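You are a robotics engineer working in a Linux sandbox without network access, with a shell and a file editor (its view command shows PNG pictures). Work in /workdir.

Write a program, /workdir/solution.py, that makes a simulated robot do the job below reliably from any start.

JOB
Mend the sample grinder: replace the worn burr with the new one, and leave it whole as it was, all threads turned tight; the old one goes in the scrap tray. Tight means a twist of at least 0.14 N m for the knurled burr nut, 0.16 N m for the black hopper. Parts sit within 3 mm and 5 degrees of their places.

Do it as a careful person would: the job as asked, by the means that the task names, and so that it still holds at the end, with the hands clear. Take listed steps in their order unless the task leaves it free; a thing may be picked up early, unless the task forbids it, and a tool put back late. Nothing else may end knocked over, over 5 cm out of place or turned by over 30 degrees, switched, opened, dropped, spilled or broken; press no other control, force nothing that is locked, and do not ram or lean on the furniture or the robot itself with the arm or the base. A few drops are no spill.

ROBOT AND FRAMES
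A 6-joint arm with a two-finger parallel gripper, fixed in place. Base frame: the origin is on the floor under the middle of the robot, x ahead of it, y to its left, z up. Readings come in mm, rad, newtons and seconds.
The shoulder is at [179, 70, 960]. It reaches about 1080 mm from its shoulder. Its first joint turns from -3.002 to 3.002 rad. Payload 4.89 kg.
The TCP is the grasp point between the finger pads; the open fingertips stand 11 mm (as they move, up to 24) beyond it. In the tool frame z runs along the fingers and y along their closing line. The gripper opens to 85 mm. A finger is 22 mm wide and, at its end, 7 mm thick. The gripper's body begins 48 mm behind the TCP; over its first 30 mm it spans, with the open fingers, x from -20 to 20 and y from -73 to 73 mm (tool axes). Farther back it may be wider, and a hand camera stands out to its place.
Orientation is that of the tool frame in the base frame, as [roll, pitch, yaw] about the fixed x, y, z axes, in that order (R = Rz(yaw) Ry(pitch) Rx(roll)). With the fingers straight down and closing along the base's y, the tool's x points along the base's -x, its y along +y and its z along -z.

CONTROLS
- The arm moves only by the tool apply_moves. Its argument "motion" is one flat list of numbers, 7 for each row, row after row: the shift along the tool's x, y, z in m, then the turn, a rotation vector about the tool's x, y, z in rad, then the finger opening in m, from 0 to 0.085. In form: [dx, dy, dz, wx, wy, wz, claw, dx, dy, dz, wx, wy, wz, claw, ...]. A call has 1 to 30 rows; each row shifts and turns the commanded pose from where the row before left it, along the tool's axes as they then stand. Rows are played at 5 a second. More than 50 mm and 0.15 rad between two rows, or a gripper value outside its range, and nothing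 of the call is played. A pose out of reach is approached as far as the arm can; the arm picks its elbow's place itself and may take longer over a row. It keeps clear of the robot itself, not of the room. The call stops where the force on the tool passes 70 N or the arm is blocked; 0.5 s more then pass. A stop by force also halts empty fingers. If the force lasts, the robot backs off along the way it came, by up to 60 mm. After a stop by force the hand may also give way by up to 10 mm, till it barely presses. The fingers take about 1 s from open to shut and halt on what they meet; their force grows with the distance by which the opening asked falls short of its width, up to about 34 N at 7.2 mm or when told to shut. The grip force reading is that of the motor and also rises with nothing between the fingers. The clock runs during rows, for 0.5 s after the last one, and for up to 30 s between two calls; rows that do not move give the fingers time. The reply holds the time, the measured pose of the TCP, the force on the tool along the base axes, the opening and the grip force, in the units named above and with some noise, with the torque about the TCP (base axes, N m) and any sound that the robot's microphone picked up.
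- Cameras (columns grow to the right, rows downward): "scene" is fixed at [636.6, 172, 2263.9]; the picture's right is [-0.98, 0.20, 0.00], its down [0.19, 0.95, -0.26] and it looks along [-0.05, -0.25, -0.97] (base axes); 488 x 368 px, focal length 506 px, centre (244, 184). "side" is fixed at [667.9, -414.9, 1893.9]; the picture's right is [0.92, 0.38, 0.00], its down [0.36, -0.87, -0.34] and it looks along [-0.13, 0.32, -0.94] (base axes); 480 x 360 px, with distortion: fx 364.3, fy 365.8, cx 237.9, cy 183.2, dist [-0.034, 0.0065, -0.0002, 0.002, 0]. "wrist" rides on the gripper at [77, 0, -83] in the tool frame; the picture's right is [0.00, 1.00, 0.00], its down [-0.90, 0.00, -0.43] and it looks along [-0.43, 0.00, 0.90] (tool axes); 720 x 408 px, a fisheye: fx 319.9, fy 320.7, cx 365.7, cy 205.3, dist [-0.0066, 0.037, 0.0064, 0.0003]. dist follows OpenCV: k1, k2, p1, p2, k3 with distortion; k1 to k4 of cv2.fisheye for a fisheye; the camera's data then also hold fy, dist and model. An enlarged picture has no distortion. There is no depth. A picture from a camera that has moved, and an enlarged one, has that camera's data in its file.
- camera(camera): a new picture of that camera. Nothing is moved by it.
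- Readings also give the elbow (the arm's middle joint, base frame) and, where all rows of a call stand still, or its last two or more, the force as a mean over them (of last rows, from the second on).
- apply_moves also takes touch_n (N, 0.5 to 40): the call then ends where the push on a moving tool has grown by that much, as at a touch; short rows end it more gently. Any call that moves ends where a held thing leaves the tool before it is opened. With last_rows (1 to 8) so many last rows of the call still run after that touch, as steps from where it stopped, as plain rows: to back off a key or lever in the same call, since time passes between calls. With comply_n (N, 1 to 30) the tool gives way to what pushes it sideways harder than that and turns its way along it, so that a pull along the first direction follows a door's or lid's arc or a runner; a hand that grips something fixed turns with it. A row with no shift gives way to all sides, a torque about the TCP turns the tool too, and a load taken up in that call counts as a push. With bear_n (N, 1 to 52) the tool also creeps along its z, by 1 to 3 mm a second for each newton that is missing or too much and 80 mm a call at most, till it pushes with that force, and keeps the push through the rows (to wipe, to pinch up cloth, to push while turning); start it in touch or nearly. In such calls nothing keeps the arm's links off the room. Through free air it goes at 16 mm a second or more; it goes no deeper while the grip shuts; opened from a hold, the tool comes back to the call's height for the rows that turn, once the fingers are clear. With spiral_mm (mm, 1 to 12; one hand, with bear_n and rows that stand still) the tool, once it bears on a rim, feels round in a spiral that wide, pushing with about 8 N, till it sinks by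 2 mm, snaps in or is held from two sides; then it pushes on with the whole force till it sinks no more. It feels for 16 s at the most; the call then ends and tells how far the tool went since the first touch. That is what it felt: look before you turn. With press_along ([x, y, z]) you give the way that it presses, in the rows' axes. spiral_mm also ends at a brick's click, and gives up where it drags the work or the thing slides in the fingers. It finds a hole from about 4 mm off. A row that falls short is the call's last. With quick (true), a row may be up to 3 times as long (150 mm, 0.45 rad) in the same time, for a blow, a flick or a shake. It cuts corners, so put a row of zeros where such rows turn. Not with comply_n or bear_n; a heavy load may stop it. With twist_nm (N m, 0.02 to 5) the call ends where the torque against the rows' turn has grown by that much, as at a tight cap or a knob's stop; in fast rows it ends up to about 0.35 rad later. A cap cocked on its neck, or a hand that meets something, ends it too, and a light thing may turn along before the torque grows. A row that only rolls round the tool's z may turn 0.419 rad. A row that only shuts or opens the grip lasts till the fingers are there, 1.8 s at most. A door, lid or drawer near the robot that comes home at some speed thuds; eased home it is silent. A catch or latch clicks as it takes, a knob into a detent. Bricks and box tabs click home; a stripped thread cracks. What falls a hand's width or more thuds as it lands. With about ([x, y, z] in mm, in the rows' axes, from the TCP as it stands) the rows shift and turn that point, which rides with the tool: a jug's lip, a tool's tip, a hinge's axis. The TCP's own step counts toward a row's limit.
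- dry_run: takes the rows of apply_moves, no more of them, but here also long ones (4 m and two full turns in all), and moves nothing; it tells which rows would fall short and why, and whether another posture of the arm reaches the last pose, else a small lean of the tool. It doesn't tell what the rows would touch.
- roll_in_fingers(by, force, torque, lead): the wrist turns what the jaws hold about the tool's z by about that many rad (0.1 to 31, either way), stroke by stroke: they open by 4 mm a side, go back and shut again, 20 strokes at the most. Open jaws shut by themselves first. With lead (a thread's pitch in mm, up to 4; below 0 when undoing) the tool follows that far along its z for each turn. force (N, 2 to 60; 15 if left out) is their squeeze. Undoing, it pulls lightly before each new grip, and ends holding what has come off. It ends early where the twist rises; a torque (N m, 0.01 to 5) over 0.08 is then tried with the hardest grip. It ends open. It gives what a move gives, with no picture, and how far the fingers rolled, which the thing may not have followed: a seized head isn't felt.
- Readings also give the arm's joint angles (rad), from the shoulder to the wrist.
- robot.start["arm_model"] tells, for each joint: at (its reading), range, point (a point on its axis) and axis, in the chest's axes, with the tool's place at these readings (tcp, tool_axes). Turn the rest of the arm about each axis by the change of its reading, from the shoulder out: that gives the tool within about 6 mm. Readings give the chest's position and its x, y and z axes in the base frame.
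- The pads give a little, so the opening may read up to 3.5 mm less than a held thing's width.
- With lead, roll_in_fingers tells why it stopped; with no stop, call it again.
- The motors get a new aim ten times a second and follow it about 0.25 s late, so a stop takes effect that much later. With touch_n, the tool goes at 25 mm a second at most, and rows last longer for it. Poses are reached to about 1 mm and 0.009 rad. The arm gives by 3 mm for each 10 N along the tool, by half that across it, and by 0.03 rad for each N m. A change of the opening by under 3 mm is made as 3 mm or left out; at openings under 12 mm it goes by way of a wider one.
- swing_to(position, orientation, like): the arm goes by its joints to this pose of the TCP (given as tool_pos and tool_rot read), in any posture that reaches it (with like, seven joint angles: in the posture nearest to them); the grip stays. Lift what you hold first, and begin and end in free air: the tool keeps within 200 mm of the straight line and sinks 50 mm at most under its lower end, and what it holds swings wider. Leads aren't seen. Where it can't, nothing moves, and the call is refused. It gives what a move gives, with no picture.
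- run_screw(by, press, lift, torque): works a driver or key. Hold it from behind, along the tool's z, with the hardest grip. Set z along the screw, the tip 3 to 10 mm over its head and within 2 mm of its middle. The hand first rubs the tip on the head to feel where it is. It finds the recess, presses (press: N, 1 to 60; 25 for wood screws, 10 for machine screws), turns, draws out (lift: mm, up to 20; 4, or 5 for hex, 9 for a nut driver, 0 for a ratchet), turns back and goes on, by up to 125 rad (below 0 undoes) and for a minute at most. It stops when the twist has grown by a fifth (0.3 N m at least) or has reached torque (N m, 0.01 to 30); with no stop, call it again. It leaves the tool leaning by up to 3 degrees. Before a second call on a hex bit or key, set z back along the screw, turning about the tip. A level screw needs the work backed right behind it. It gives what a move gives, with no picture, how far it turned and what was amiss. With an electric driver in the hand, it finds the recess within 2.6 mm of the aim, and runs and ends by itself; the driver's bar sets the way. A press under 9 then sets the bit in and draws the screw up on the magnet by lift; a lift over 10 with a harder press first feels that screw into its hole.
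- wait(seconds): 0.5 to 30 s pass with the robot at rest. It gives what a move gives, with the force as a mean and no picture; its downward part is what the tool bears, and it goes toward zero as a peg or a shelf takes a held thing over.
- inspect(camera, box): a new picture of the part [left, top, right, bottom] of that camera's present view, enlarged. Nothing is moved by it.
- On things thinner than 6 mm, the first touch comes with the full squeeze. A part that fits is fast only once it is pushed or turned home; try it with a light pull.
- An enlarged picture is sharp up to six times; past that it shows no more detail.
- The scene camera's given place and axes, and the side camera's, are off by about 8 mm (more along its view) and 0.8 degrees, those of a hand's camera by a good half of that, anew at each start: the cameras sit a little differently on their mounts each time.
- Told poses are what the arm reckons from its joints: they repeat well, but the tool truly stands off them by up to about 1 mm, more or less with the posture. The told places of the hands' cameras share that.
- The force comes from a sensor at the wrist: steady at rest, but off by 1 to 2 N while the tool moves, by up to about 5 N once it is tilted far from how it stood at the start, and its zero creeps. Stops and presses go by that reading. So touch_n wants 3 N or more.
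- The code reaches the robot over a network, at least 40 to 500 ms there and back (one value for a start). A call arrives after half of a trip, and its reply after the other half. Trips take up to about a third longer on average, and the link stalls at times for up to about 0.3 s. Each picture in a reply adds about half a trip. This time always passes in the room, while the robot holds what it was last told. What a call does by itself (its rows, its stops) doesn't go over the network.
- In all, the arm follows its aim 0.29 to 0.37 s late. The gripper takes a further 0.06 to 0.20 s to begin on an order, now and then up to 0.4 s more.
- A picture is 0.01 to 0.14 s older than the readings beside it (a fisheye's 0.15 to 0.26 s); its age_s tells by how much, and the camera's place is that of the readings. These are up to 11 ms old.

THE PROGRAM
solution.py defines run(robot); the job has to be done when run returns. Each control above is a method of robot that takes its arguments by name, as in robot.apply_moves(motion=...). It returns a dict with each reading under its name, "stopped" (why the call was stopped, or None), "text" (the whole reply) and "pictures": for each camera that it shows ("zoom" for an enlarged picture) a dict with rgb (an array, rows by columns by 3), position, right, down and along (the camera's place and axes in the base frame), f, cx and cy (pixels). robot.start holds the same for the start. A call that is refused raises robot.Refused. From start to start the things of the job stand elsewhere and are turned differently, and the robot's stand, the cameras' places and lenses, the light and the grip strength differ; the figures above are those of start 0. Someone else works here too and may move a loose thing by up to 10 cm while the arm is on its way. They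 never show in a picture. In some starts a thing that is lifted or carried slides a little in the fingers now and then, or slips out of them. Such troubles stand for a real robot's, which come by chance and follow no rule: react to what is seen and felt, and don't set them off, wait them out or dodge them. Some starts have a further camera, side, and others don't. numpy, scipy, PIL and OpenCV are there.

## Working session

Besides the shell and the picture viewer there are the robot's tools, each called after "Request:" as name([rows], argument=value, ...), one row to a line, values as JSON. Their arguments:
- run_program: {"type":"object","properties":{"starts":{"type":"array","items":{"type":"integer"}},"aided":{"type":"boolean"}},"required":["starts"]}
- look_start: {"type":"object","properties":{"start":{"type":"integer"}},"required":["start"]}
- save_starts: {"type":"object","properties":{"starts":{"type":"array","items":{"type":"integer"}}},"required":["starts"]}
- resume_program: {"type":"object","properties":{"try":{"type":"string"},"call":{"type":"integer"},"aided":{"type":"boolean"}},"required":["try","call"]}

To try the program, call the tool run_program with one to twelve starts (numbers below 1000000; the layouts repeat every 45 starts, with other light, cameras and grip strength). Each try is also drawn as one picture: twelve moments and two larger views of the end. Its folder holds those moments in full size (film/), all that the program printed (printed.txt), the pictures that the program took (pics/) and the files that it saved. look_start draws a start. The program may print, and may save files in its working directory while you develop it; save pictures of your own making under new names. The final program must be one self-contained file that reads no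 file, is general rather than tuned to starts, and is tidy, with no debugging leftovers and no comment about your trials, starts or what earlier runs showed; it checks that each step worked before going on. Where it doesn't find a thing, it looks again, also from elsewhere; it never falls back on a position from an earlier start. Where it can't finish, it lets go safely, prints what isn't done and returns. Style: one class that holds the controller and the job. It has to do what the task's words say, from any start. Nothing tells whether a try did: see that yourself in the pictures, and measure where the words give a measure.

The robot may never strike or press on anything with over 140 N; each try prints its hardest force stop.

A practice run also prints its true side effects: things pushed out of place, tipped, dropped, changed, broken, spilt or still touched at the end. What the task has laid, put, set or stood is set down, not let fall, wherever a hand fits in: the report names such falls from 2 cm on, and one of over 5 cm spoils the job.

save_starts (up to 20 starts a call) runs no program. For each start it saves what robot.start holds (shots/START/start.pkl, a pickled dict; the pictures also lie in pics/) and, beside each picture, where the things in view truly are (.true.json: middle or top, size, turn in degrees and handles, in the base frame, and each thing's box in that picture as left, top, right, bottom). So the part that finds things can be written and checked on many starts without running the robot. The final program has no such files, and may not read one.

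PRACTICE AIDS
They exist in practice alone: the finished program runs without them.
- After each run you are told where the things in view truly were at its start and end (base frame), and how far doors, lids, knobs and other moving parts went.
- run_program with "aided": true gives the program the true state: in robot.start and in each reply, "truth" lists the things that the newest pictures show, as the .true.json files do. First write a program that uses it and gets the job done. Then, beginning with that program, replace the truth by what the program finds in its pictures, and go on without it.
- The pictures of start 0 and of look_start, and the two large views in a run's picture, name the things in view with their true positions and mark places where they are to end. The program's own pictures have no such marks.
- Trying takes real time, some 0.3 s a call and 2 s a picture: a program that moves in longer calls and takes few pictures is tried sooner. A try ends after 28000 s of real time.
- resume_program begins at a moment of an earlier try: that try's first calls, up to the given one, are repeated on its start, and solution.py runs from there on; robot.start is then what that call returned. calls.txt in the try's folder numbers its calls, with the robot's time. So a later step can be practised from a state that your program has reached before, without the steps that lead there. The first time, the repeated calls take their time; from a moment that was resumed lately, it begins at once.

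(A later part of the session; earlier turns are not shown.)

```bash
cd /workdir && tail -60 runs/040_start189/log.txt; wc -l dev/main.py
```

```text
 221  487.5 ! pick InterruptedError('the worn burr is no longer where it was')
 221  487.5 ! discard InterruptedError('the worn burr is no longer where it was')
 221  487.5 > clear_hand
 225  491.9    m hopper r=0.74 q=0.96 c=(629.0 -446.4 997.0) n=(0.0 0.0) err(0.0 -0.4 2.5) truetilt 0 (-0.15 -0.25)True
 225  491.9 TRACK hopper (629.3 -446.2 910.8) -> (629.3 -446.4 910.8) true [629.0, -446.0, 952.0]
 225  491.9 > discard worn burr
 225  491.9 > find_tray
 227  495.8    . tray (1.157)
 227  495.8 < find_tray tray (602.4 -249.1 932.8) 1.16 true [602.0, -249.0, 914.0]
 228  495.8    m worn burr r=0.30 q=0.52 c=(570.7 -261.2 938.8) n=(0.0 0.0) err(-103.3 140.8 4.8) truetilt 0 (-0.18 -0.28)False
 236  513.3    lie worn burr score 0.36 c=(557.3 -290.7 935.6) n=(-0.42 -0.84 -0.34) tilt 110 err (-116.7 111.3 13.6) truetilt 0 yaw -138.0
 236  513.3 > find_tray
 238  534.5    . tray (1.163)
 238  534.5 < find_tray tray (602.4 -249.1 932.8) 1.16 true [602.0, -249.0, 914.0]
 238  534.5 > pick worn burr
 238  534.5 > find_loose worn burr
 241  537.5    m worn burr r=0.85 q=0.98 c=(675.2 -402.4 930.6) n=(0.0 0.0) err(1.2 -0.4 -3.4) truetilt 0 (0.24 0.33)True
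 249  554.9    lie worn burr score 0.97 c=(674.5 -401.8 922.8) n=(0.00 0.00 1.00) tilt 0 err (0.5 0.2 0.8) truetilt 0 yaw -138.0
 253  578.9    m worn burr r=0.18 q=0.60 c=(682.7 -402.7 932.6) n=(0.0 0.0) err(8.7 -0.7 -1.4) truetilt 0 (-0.06 -0.10)False
 253  578.9 ! pick InterruptedError('the worn burr is no longer where it was')
 253  578.9 ! discard InterruptedError('the worn burr is no longer where it was')
 253  578.9 > clear_hand
 257  583.2    m hopper r=0.75 q=0.96 c=(629.3 -446.7 996.7) n=(0.0 0.0) err(0.3 -0.7 2.2) truetilt 0 (-0.14 -0.26)True
 257  583.2 TRACK hopper (629.3 -446.4 910.8) -> (629.4 -446.7 910.8) true [629.0, -446.0, 952.0]
 257  583.2 > discard worn burr
 257  583.2 > find_tray
 259  587.3    . tray (1.163)
 259  587.3 < find_tray tray (602.4 -249.1 932.8) 1.16 true [602.0, -249.0, 914.0]
 260  587.3    m worn burr r=0.26 q=0.50 c=(570.7 -260.7 941.9) n=(0.0 0.0) err(-103.3 141.3 7.9) truetilt 0 (-0.18 -0.28)False
 268  604.3    lie worn burr score 0.33 c=(580.3 -249.1 929.6) n=(-0.88 -0.34 -0.34) tilt 110 err (-93.7 152.9 7.6) truetilt 0 yaw -138.0
 268  604.3 > find_tray
 270  622.1    . tray (1.158)
 270  622.1 < find_tray tray (602.4 -249.1 932.8) 1.16 true [602.0, -249.0, 914.0]
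 270  622.1 > pick worn burr
 270  622.1 > find_loose worn burr
 273  625.0    m worn burr r=0.85 q=0.98 c=(675.3 -402.5 930.8) n=(0.0 0.0) err(1.3 -0.5 -3.2) truetilt 0 (0.25 0.34)True
 281  641.9    lie worn burr score 0.90 c=(674.7 -401.9 922.8) n=(0.00 0.00 1.00) tilt 0 err (0.7 0.1 0.8) truetilt 0 yaw -138.0
 285  662.7    m worn burr r=0.20 q=0.62 c=(681.0 -403.2 934.6) n=(0.0 0.0) err(7.0 -1.2 0.6) truetilt 0 (-0.05 -0.11)False
 285  662.7 ! pick InterruptedError('the worn burr is no longer where it was')
 285  662.7 ! discard InterruptedError('the worn burr is no longer where it was')
 285  662.7 > clear_hand
 289  667.1    m hopper r=0.71 q=0.97 c=(629.1 -446.5 997.0) n=(0.0 0.0) err(0.1 -0.5 2.5) truetilt 0 (-0.14 -0.25)True
 289  667.1 TRACK hopper (629.4 -446.7 910.8) -> (629.3 -446.5 910.8) true [629.0, -446.0, 952.0]
 289  667.1 > discard worn burr
 289  667.1 > find_tray
 291  671.0    . tray (1.153)
 291  671.0 < find_tray tray (602.4 -249.1 932.8) 1.15 true [602.0, -249.0, 914.0]
 292  671.0    m worn burr r=0.25 q=0.41 c=(575.8 -255.6 949.0) n=(0.0 0.0) err(-98.2 146.4 15.0) truetilt 0 (-0.18 -0.28)False
 300  689.1    lie worn burr score 0.34 c=(618.5 -282.2 925.6) n=(0.69 0.63 -0.34) tilt 110 err (-55.5 119.8 3.6) truetilt 0 yaw -138.0
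 300  689.1 > find_tray
 302  709.7    . tray (1.162)
 302  709.7 < find_tray tray (602.4 -249.1 932.8) 1.16 true [602.0, -249.0, 914.0]
 302  709.7 > pick worn burr
 302  709.7 > find_loose worn burr
 305  712.7    m worn burr r=0.85 q=0.98 c=(675.3 -402.5 930.6) n=(0.0 0.0) err(1.3 -0.5 -3.4) truetilt 0 (0.25 0.33)True
 313  730.6    lie worn burr score 0.82 c=(674.6 -402.7 922.8) n=(0.00 0.00 1.00) tilt 0 err (0.6 -0.7 0.8) truetilt 0 yaw -138.0
 316  754.8    m worn burr r=0.20 q=0.62 c=(680.6 -403.3 934.4) n=(0.0 0.0) err(6.6 -1.3 0.4) truetilt 0 (-0.02 -0.09)False
 316  754.8 ! pick InterruptedError('the worn burr is no longer where it was')
 316  754.8 ! discard InterruptedError('the worn burr is no longer where it was')
 316  754.8 > clear_hand
1667 dev/main.py
```

```bash
cd /workdir && sed -n 1,520p dev/main.py
```

```text
"""Replace the sample grinder's worn burr.

Lengths are in mm, angles in rad, torques in N m. A part's foot is the middle
of its underside, its face the flat ring on its top. The tool's twist is its
turn about the vertical, counted from the direction in which the arm points.
"""
from contextlib import suppress
from itertools import groupby
from types import SimpleNamespace as Record

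import cv2
import numpy as np
from scipy.ndimage import maximum_filter1d
from scipy.optimize import least_squares
from scipy.spatial import ConvexHull
from scipy.spatial.transform import Rotation

UP = np.array([0., 0., 1.])

# shape: heights and radii of the outside; radii: edges of the face; bore: inner radius of the underside;
# lying: tilt when on its side; likeness: least match of its outline with pictures of it;
# seat: foot over the bench when assembled; grip: TCP over the foot; width: between the fingers;
# sink: how much deeper it can be gripped on the bench than in the grinder's neck;
# thread: length that is screwed; tight, torque: least and aimed twist.
BURR = dict(shape=((0, 16.5), (9.5, 16.5), (24, 11.45)), height=24, outer=16.5, radii=(11.45, 4.35), bore=4.35,
            lying=1.92, likeness=.42, seat=143, grip=27.5, width=33, sink=2.5, thread=0)
PARTS = {
    'hopper': Record(shape=((0, 35.5), (33, 35.5), (40, 28.6), (85, 28.6)), height=85, outer=35.5, radii=(28.6, 25.6),
                     bore=32, lying=1.69, likeness=.49, seat=136, grip=72, width=57.5, sink=0,
                     thread=4.5, pitch=2., tight=.16, torque=.24),
    'ring': Record(shape=((0, 26), (32, 26)), height=32, outer=26, radii=(26., 22.), bore=22.7,
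                   lying=1.57, likeness=.46, seat=135, grip=34, width=52, sink=0, thread=0),
    'nut': Record(shape=((0, 10.35), (15, 10.35)), height=15, outer=10.35, radii=(10.35, 4.2), bore=4.2,
                  lying=1.57, likeness=.52, seat=167, grip=26, width=20.4, sink=0,
                  thread=7.3, pitch=1.25, tight=.14, torque=.22),
    'worn burr': Record(**BURR),
    'new burr': Record(**BURR),
    'neck': Record(height=11.7, radii=(27.1,), seat=135),
}
SHAFT_TIP = 178
TRAY = Record(length=108, width=83, height=22, floor=4)
WALL = 180  # behind the front edge of the instruction card
BENCH_GUESS = 910  # only aims the first look; the height is then measured
STROKE = 2.75  # the greatest twist, either way, when turning a thread
LEANS = -.45, 1.2  # how far the hand can lean on the bench, with its camera below and above
SLIDE = 24  # room that is kept under a load, since it may slide down in the fingers
ATTEMPTS = 6


class GrinderMender:
    """Arm control, vision and the job.

    InterruptedError means that a step went wrong and may be tried again,
    RuntimeError that the job cannot be finished.
    """

    def __init__(self, robot):
        self.robot = robot
        self.troubles = RuntimeError, InterruptedError, robot.Refused
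        self.reading = robot.start
        self.aim = self.tool_pose()
        self.claw = 85.
        self.read_arm_model(robot.start)
        lens = self.make_view(robot.start['pictures']['wrist'], True)
        position, rotation = self.aim
        self.lens = dict(lens, position=(lens['position'] - position) @ rotation, axes=lens['axes'] @ rotation)
        self.mount = np.zeros(6)
        self.bench = BENCH_GUESS
        self.axis = None
        self.wood = None
        self.chart = None
        self.card = None
        self.tray = None
        self.stack = {name: PARTS[name].seat for name in ('worn burr', 'nut', 'ring', 'hopper')}
        self.places = {}
        self.spots = {}
        self.fallen = set()
        self.misses = []
        self.bumps = []
        self.first_views = []
        self.nut_normal = UP
        self.retries = 0
        self.held = None
        self.hold = None

    # ---- Geometry of the arm

    def read_arm_model(self, start):
        model = start['arm_model']
        points, axes = np.array(model['point']), np.array(model['axis'])
        self.base = points[0] + start['chest position']
        self.upper_arm = np.linalg.norm(np.cross(points[3] - points[1], axes[1]))
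        self.forearm = np.linalg.norm(np.cross(points[4] - points[3], axes[1]))
        self.side_offset = (points[6] - points[0]) @ axes[1]
        self.wrist_offset = abs((points[6] - points[4]) @ axes[5])
        self.hand_length = (model['tcp'] - points[5]) @ axes[6]

    def tool_pose(self):
        return (np.array(self.reading['tool_pos'], float),
                Rotation.from_euler('xyz', self.reading['tool_rot']).as_matrix())

    def heading(self, point):
        """The first joint's angle when the wrist stands over this point."""
        x, y, _ = point - self.base
        return np.arctan2(y, x) - np.arcsin(self.side_offset / max(np.hypot(x, y), self.side_offset))

    def wrist_joints(self, position, rotation):
        """The three wrist joints from the hand inward, and the normal of the arm's plane."""
        last = position - self.hand_length * rotation[:, 2]
        heading = self.heading(last)
        normal = np.array([-np.sin(heading), np.cos(heading), 0])
        middle = last - self.wrist_offset * self.unit(np.cross(rotation[:, 2], normal))
        return last, middle, middle - self.side_offset * normal, normal

    def within_reach(self, position, rotation, pivot=None):
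        """The pose, leaned outward about a point of the tool as far as the arm's length demands."""
        if pivot is None:
            pivot = self.hold.foot if self.held else np.zeros(3)
        fixed = position + rotation @ pivot
        for _ in range(200):
            *_, first, normal = self.wrist_joints(position, rotation)
            if np.linalg.norm(first - self.base) <= self.upper_arm + self.forearm - 4.5:
                break
            rotation = Rotation.from_rotvec(-.004 * normal).as_matrix() @ rotation
            position = fixed - rotation @ pivot
        return position, rotation

    @staticmethod
    def unit(vector):
        return vector / (np.linalg.norm(vector, axis=-1, keepdims=True) + 1e-12)

    @classmethod
    def swing(cls, start, end):
        """The rotation vector of the least turn from one direction to another."""
        axis = np.cross(start, end) + [1e-8, 0, 0]
        return cls.unit(axis) * np.arctan2(np.linalg.norm(axis), start @ end)

    @staticmethod
    def orient(yaw, lean=(0, 0, 0)):
        return (Rotation.from_rotvec(lean) * Rotation.from_euler('xyz', [np.pi, 0, np.pi + yaw])).as_matrix()

    def leaning(self, point, twist, lean):
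        """The tool's orientation over a point with a twist, leaned about its own x and y."""
        return self.orient(self.heading(point) + twist) @ Rotation.from_rotvec([*lean, 0]).as_matrix()

    def yaw_and_lean(self, position, rotation):
        lean = self.swing(-UP, rotation[:, 2])
        ahead = Rotation.from_rotvec(-lean).apply(-rotation[:, 0])
        heading = self.heading(position)
        return heading + (np.arctan2(ahead[1], ahead[0]) - heading + np.pi) % (2 * np.pi) - np.pi, lean

    def twist(self):
        return self.yaw_and_lean(*self.aim)[0] - self.heading(self.aim[0])

    # ---- Keeping clear

    def obstacles(self, ignore):
        """Upright cylinders as x, y, radius and height over the bench."""
        things = [[*foot[:2], PARTS[name].outer, foot[2] - self.bench + PARTS[name].height]
                  for name, foot in self.places.items() if name != ignore]
        if self.axis is not None:
            things += [[*self.axis[:2], radius, height] for radius, height in
                       ((120, 10), (85, 118), (54, 138), (36, self.stack_height()))]
        return np.array(things + self.bumps).reshape(-1, 4)

    def off_tray(self, points):
        """How far points are outside the tray's wall, seen from above."""
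        x, y, _ = np.moveaxis(np.abs((points - self.tray.centre) @ self.tray.axes), -1, 0)
        return np.maximum(x - TRAY.length / 2, y - TRAY.width / 2)

    def at_grinder(self, point):
        return np.linalg.norm((point - self.axis)[:2]) < 70

    def stack_height(self):
        return max([SHAFT_TIP] + [height + PARTS[name].height for name, height in self.stack.items()])

    def headroom(self):
        """How high over the bench the TCP must be for the fingers and their load to pass over the grinder."""
        return self.stack_height() + (self.hold.foot[2] + SLIDE if self.held else 38)

    def body(self, position, rotation, claw):
        """Spheres that cover the hand, its load, the wrist and the forearm."""
        spheres = [[0, 0, z, 44] for z in (-100, -140, -180)] + [[77, y, -92, 24] for y in (-10, 10)]
        for side in (-1, 1):
            spheres += [[0, side * (claw / 2 + 2), 12, 11], [0, side * (claw / 2 + 7), -15, 14],
                        [0, side * (claw / 4 + 32), -45, 21], [0, side * 38, -70, 22]]
        if self.held:
            spheres += [[*point, 0] for point in self.hold.rims]
        spheres = np.array(spheres, float)
        last, middle, first, normal = self.wrist_joints(position, rotation)
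        span = np.linalg.norm(first - self.base)
        along = (span ** 2 + self.upper_arm ** 2 - self.forearm ** 2) / (2 * span)
        toward = (first - self.base) / span
        across = np.sqrt(max(self.upper_arm ** 2 - along ** 2, 0))
        elbow = self.base + along * toward + across * np.cross(toward, normal)
        arm = [last, middle, (middle + first) / 2] + [first + share * (elbow - first) for share in (0, .2, .4, .6)]
        return np.vstack([position + spheres[:, :3] @ rotation.T, arm]), np.r_[spheres[:, 3], np.full(len(arm), 55)]

    def gaps(self, position, rotation, claw=None, ignore=None, lift=0.):
        """The least distance of the robot from the bench and from each obstacle, for one lift or an array of them."""
        centres, radii = self.body(position, rotation, self.claw if claw is None else claw)
        heights = centres[:, 2] - self.bench + np.array(lift)[..., None]
        gaps = [heights] + [np.maximum(np.hypot(*(centres[:, :2] - [x, y]).T) - radius, heights - height)
                            for x, y, radius, height in self.obstacles(ignore)]
        if self.tray is not None:
            gaps.append(np.maximum(self.off_tray(centres) * np.sign(self.off_tray(position)), heights - TRAY.height))
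        if self.card is not None:
            along, behind, _ = ((centres - self.card.centre) @ self.card.axes).T
            slope = .94 * (np.abs(behind - 96) - 96 + .36 * heights)
            gaps += [np.maximum(np.maximum(slope, np.abs(along) - 225), heights - 267), WALL - behind + 0 * heights]
        return np.moveaxis((np.array(gaps) - radii).min(-1), 0, -1)

    def crowding(self, position, rotation, claw=None, ignore=None):
        bench, *others = self.gaps(position, rotation, claw, ignore)
        others = np.array(others)
        nearness = np.minimum(others - 25, 0) ** 2 + 40 * np.minimum(others - 3, 0) ** 2
        return nearness.sum() + 100 * min(bench + 2, 0) ** 2

    # ---- Moving

    def play(self, rows, **options):
        """Play rows of shift and turn. Returns the reason for a stop, if there was one."""
        shifts, turns = zip(*rows)
        rows = list(zip(np.diff(np.cumsum([np.zeros(3), *shifts], 0).round(1), axis=0), turns))
        for first in range(0, len(rows), 30):
            chunk = rows[first:first + 30]
            motion = [float(value) for shift, turn in chunk for value in (*(shift / 1000), *turn, self.claw / 1000)]
            self.reading = self.robot.apply_moves(motion=motion, **options)
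            self.follow(chunk)
            if self.held and self.reading['opening'] < self.claw + 3:
                name, self.held = self.held, None
                self.lose(name, self.aim[0])
                raise InterruptedError(f'the {name} slipped out of the fingers')
            if self.reading['stopped']:
                if not options:
                    raise InterruptedError(self.reading['stopped'])
                return self.reading['stopped']
        return None

    def follow(self, rows):
        """Keep track of the commanded pose, from which the next rows start."""
        position, rotation = self.aim
        reached, turned = self.tool_pose()
        trail = [self.aim]
        for shift, turn in rows:
            trail += [(position + rotation @ shift * share, rotation @ Rotation.from_rotvec(turn * share).as_matrix())
                      for share in (.25, .5, .75, 1)]
            position, rotation = trail[-1]
        if self.reading['stopped']:
            position, rotation = min(trail, key=lambda pose: np.linalg.norm(pose[0] - reached)
                                     + 50 * np.linalg.norm(pose[1] - turned))
        if (np.linalg.norm(reached - position) > 5 or np.linalg.norm(turned - rotation) > .06
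                or 'now the measured one' in self.reading['text']):
            position, rotation = reached, turned
        elif not self.reading['stopped'] and np.linalg.norm(sum(shift for shift, _ in rows)) > 20:
            drift = Rotation.from_matrix(rotation.T @ turned).as_rotvec()
            position = position + .35 * (reached - position)
            rotation = rotation @ Rotation.from_rotvec(.35 * drift).as_matrix()
        self.aim = position, rotation

    @staticmethod
    def pause(count):
        return [(np.zeros(3), np.zeros(3))] * count

    def path(self, start, end, pace, extra=0):
        """Poses along a straight line, no farther apart than the pace."""
        (yaw0, lean0), (yaw1, lean1) = self.yaw_and_lean(*start), self.yaw_and_lean(*end)
        turn = np.hypot(yaw1 - yaw0, np.linalg.norm(lean1 - lean0))
        count = int(max(np.linalg.norm(end[0] - start[0]) / pace, turn / .135)) + 1 + extra
        return [self.within_reach(start[0] + share * (end[0] - start[0]),
                                  self.orient(yaw0 + share * (yaw1 - yaw0), lean0 + share * (lean1 - lean0)))
                for share in np.linspace(0, 1, count + 1)[1:]]

    def rows_between(self, start, end, pace):
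        for extra in range(100):
            poses = [start] + self.path(start, end, pace, extra)
            rows = [((p1 - p0) @ r0, Rotation.from_matrix(r0.T @ r1).as_rotvec())
                    for (p0, r0), (p1, r1) in zip(poses, poses[1:])]
            if all(np.linalg.norm(shift) < 49 and np.linalg.norm(turn) < .148 for shift, turn in rows):
                break
        return rows, poses[-1]

    def glide(self, *poses, pace=40., rest=0, **options):
        """Move in straight lines through the poses."""
        rows, start = [], self.aim
        for pose in poses:
            leg, start = self.rows_between(start, self.within_reach(*pose), pace)
            rows += leg
        return self.play(rows + self.pause(rest), **options)

    def route(self, *corners):
        """A way from the present pose through others that goes over what is in the way.

        A load stays low, but above the tray, and so high that the fingers would pass over it if it fell.
        """
        poses = [self.aim]
        for corner in corners:
            poses += self.path(poses[-1], corner, 25. if self.held else 38.)
        margins = np.clip(np.minimum(self.gaps(*poses[0]), self.gaps(*poses[-1])) - 1, 3, SLIDE if self.held else 15)
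        levels = self.bench + np.arange(450, 0, -5.)
        blocked = [(self.gaps(*pose, lift=levels - pose[0][2]) < margins).any(-1) for pose in poses]
        heights = maximum_filter1d([levels[flags].max(initial=self.bench) + 5 for flags in blocked], 3)
        if self.held:
            part = PARTS[self.held]
            least = max(TRAY.height + 5, part.height - part.grip + 25)
            heights = np.maximum(heights, [self.bench + least - (self.hold.rims @ r[2]).min() for _, r in poses])
        route = [(np.r_[p[:2], height if self.held and 0 < index < len(poses) - 1 else max(height, p[2])], r)
                 for index, ((p, r), height) in enumerate(zip(poses, heights))]
        return route + poses[-1:]

    def risk(self, route):
        """What is at stake on a route: more if it is long, high, or near the bench's edge or the tray."""
        points = np.array([position for position, _ in [self.aim] + route])
        middles = (points[1:] + points[:-1]) / 2
        falls = middles[:, 2] - self.bench - PARTS[self.held].grip
        lengths = np.maximum(np.linalg.norm(np.diff(points, axis=0), axis=1), 25)
        exposure = np.exp(-self.inland(middles) / 120) * (1 + 3 * (self.off_tray(middles) < 25))
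        return np.sum(lengths * (falls ** 2 + 600) * exposure)

    def travel(self, position, rotation):
        """Move to a pose and come to rest. A load takes the safest of several ways."""
        end = self.within_reach(position, rotation)
        route = self.route(end)
        if self.held and np.linalg.norm((end[0] - self.aim[0])[:2]) > 90:
            poses = self.path(self.aim, end, 50.)
            halfway = poses[len(poses) // 2]
            detours = [self.route((np.r_[point[:2], halfway[0][2]], halfway[1]), end)
                       for point in self.axis + self.circle(165, 0, 12) if np.hypot(*(point - self.base)[:2]) < 840]
            route = min([route] + detours, key=self.risk)
        self.pursue(route)

    def pursue(self, route):
        """Go along a route, feeling the way wherever it sinks among the parts, since one may have been moved."""
        tallest = max([PARTS[name].height for name in self.places], default=0)
        level = self.bench + tallest + (self.hold.foot[2] + 15 if self.held else 29)
        steps, start = [], self.aim[0]
        for end, rotation in route:
            if start[2] > level > end[2] + 4:
                steps.append((False, (start + (end - start) * (start[2] - level) / (start - end)[2], rotation)))
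            steps.append((min(start[2], level) > end[2] + 4, (end, rotation)))
            start = end
        legs = [(sinks, [pose for _, pose in leg]) for sinks, leg in groupby(steps, key=lambda step: step[0])]
        for index, (sinks, poses) in enumerate(legs, 1):
            if not sinks:
                self.glide(*poses, pace=26. if self.held else 40., rest=2 * (index == len(legs)))
            elif self.glide(*poses, pace=5., touch_n=10.):
                self.bumps.append([*self.aim[0][:2], 35, tallest])
                raise InterruptedError('the hand met something on its way down')

    def rise(self, height, pace=15.):
        self.glide((self.aim[0] + height * UP, self.aim[1]), pace=pace)

    def feel(self, position, rotation, force=4.):
        """Move slowly to a pose. Returns whether something was touched on the way."""
        return bool(self.glide((position, rotation), pace=2.5, touch_n=force))

    def roll(self, angle, pitch=0., pace=.4, **options):
        """Turn about the tool's axis, clockwise from above, following a thread's pitch."""
        count = int(abs(angle) / pace) + 1
        step = angle / count
        return self.play([(UP * pitch * step / (2 * np.pi), UP * step)] * count, **options)

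    def set_claw(self, opening):
        self.claw = float(np.clip(opening, 0, 85))
        self.play(self.pause(2))

    def grip(self, name, width=None):
        width = width or PARTS[name].width
        self.set_claw(width - 9)
        if not width - 4 < self.reading['opening'] < 2 * PARTS[name].outer + 4:
            raise InterruptedError(f'the fingers did not get hold of the {name}')

    def release(self, name):
        self.held = None
        self.set_claw(max(PARTS[name].width, self.reading['opening']) + 16)

    def lose(self, name, point):
        """Note that a part lies somewhere below a point, in an unknown pose."""
        self.stack.pop(name, None)
        self.places[name] = self.on_bench(point, self.stack_height() * self.at_grinder(point))
        self.fallen.add(name)

    # ---- Pictures

    @staticmethod
    def make_view(picture, on_hand):
        rgb = picture['rgb'].astype(np.float32)
        axes = Rotation.from_matrix([picture['right'], picture['down'], picture['along']]).as_matrix()
        return dict(picture, rgb=rgb, tone=np.sqrt(rgb + 4), axes=axes, on_hand=on_hand)

    def snapshot(self, camera='wrist'):
        picture = self.robot.camera(camera=camera)['pictures'][camera]
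        return dict(self.make_view(picture, camera == 'wrist'), pose=self.aim)

    def close_up(self, centre, radius):
        """An enlarged wrist picture of a level disc, or None if that is out of view."""
        position, rotation = self.tool_pose()
        lens = dict(self.lens, position=position + rotation @ self.lens['position'],
                    axes=self.lens['axes'] @ rotation.T)
        pixels = self.project(lens, centre + self.circle(radius, 0))
        size = lens['rgb'].shape[1::-1]
        low, high = np.clip([pixels.min(0) - 4, pixels.max(0) + 4], 0, size).astype(int)
        if (high - low).min() < 20:
            return None
        box = [int(value) for value in (*low, *high)]
        return self.make_view(self.robot.inspect(camera='wrist', box=box)['pictures']['zoom'], True)

    def camera_pose(self, view, mount=None):
        if not view['on_hand']:
            return view['position'], view['axes']
        mount = self.mount if mount is None else mount
        return view['position'] + mount[:3] @ view['axes'], Rotation.from_rotvec(mount[3:]).as_matrix() @ view['axes']

    def project(self, view, points):
        origin, axes = self.camera_pose(view)
        x, y, z = np.moveaxis((points - origin) @ axes.T, -1, 0)
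        off_axis = np.hypot(x, y) + 1e-9
        k = view.get('dist', np.zeros(4))
        if view.get('model') == 'fisheye':
            angle = np.arctan2(off_axis, z)
            scale = angle * np.polyval([k[3], k[2], k[1], k[0], 1], angle ** 2) / off_axis
        else:
            z = np.maximum(z, 1.)
            scale = np.polyval([k[1], k[0], 1], np.minimum(off_axis / z, 1.5) ** 2) / z
        fx, fy = view['f'], view.get('fy', view['f'])
        return np.stack([view['cx'] + fx * scale * x, view['cy'] + fy * scale * y], -1) - .5

    def sample(self, view, points, layer='rgb'):
        """A picture's values at a 2D array of points in space, and which of them it shows."""
        pixels = self.project(view, points).astype(np.float32)
        height, width = view['rgb'].shape[:2]
        seen = ((pixels > 1) & (pixels < [width - 2, height - 2])).all(-1)
        return cv2.remap(view[layer], pixels, None, cv2.INTER_LINEAR, borderMode=cv2.BORDER_REPLICATE), seen

    @staticmethod
    def circle(radius, height, count=8):
        angles = np.linspace(0, 2 * np.pi, count, endpoint=False)
        return np.stack([radius * np.cos(angles), radius * np.sin(angles), np.full(count, float(height))], -1)

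    @classmethod
    def grid(cls, centre, half, step, normal=UP):
        ticks = np.arange(-round(half / step), round(half / step) + 1) * step
        x, y = np.meshgrid(ticks, ticks)
        return centre + np.stack([x, y, 0 * x], -1) @ Rotation.from_rotvec(cls.swing(UP, normal)).as_matrix().T

    @classmethod
    def rims(cls, name, normal, count=8):
        """Circles round the outside of a part whose foot is at the origin."""
        circles = np.array([cls.circle(radius, height, count) for height, radius in PARTS[name].shape])
        return circles @ Rotation.from_rotvec(cls.swing(UP, normal)).as_matrix().T

    @staticmethod
    def peaks(score, points, count, spacing, least):
        score, found = score.copy(), []
        while len(found) < count and score.max() > least:
            found.append(points[np.unravel_index(score.argmax(), score.shape)])
            score[np.linalg.norm(points - found[-1], axis=-1) < spacing] = -np.inf
        return found

    def on_bench(self, point, height=0.):
        return np.r_[point[:2], self.bench + height]

    # ---- Round faces

    @staticmethod
    def edges(tone):
        """A picture's edges as complex numbers: their size is 0 to 1, their angle twice that of the edge."""
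        tone = cv2.GaussianBlur(tone, (0, 0), 1.)
        dx, dy = (np.atleast_3d(cv2.Sobel(tone, -1, *order, scale=1 / 8)) for order in ((1, 0), (0, 1)))
        return ((dx + 1j * dy) ** 2).sum(-1) / ((dx ** 2 + dy ** 2).sum(-1) + .02)

    def seen_edges(self, view, points):
        tone, seen = self.sample(view, points, 'tone')
        return self.edges(tone) * seen

    @staticmethod
    def agreement(edges, pattern):
        return sum(cv2.filter2D(share(edges).astype(np.float32), -1, share(pattern), borderType=cv2.BORDER_CONSTANT)
                   for share in (np.real, np.imag))

    def roundness(self, view, radii, points):
        """For each grid point, how well the picture's edges follow circles about it (0 to 1)."""
        step = np.linalg.norm(points[0, 1] - points[0, 0])
        x, y, _ = np.moveaxis(self.grid(0, max(radii) + 3 * step, step), -1, 0)
        bands = [np.exp(-.5 * ((np.hypot(x, y) - radius) / (.8 * step)) ** 2) for radius in radii]
        pattern = np.mean([band / band.sum() for band in bands], 0) * np.exp(2j * np.arctan2(y, x))
        return self.agreement(self.seen_edges(view, points), pattern)

    def rim_rays(self, view, rims, centre, normal, width):
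        """Rays from the camera to the strongest edges near a part's rims, with each one's radius and depth."""
        origin, axes = self.camera_pose(view)
        spokes = Rotation.from_rotvec(self.swing(UP, normal)).apply(self.circle(1, 0, 120))
        toward = self.unit(np.cross(normal, np.cross(origin - centre, normal)))
        offsets = np.linspace(-1.3, 1.3, 53) * width
        rays, found = [], []
        for radius, depth, between_pads in rims:
            shown = spokes[((depth == 0) | (spokes @ toward > .6)) & (between_pads * np.abs(spokes @ axes[0]) < .85)]
            middle = centre - depth * normal
            tone, seen = self.sample(view, middle + shown[:, None] * (radius + offsets)[:, None], 'tone')
            tone = cv2.GaussianBlur(tone, (0, 0), sigmaX=.14 / (offsets[1] - offsets[0]), sigmaY=.3)
            slope = np.linalg.norm(np.gradient(tone, offsets, axis=1), axis=-1)
            best = (slope * np.exp(-.5 * (offsets / width) ** 2))[:, 2:-2].argmax(1) + 2
            found.append(seen.all(1) & (slope[np.arange(len(best)), best] > .5))
            points = middle + shown * (radius + offsets[best])[:, None]
            rays.append(np.c_[points - origin, np.tile([radius, depth], (len(points), 1))][found[-1]])
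        return np.vstack(rays), np.concatenate(found).mean()

    def fit_face(self, view, rims, centre, normal, free_tilt):
        """Fit rims to the edges. Returns the face's centre, its normal and the share of the rims that was seen."""
        origin = self.camera_pose(view)[0]
        state = np.r_[centre, normal[:2] / normal[2]]
        tolerance = .4 + .008 * rims[0][0]

        def misfit(values):
            full = np.r_[values, state[len(values):], 1]
            axis = self.unit(full[3:])
            middles = full[:3] - origin - rays[:, 4:] * axis
            hits = rays[:, :3] * (middles @ axis / (rays[:, :3] @ axis))[:, None]
            return np.linalg.norm(hits - middles, axis=1) - rays[:, 3]
```

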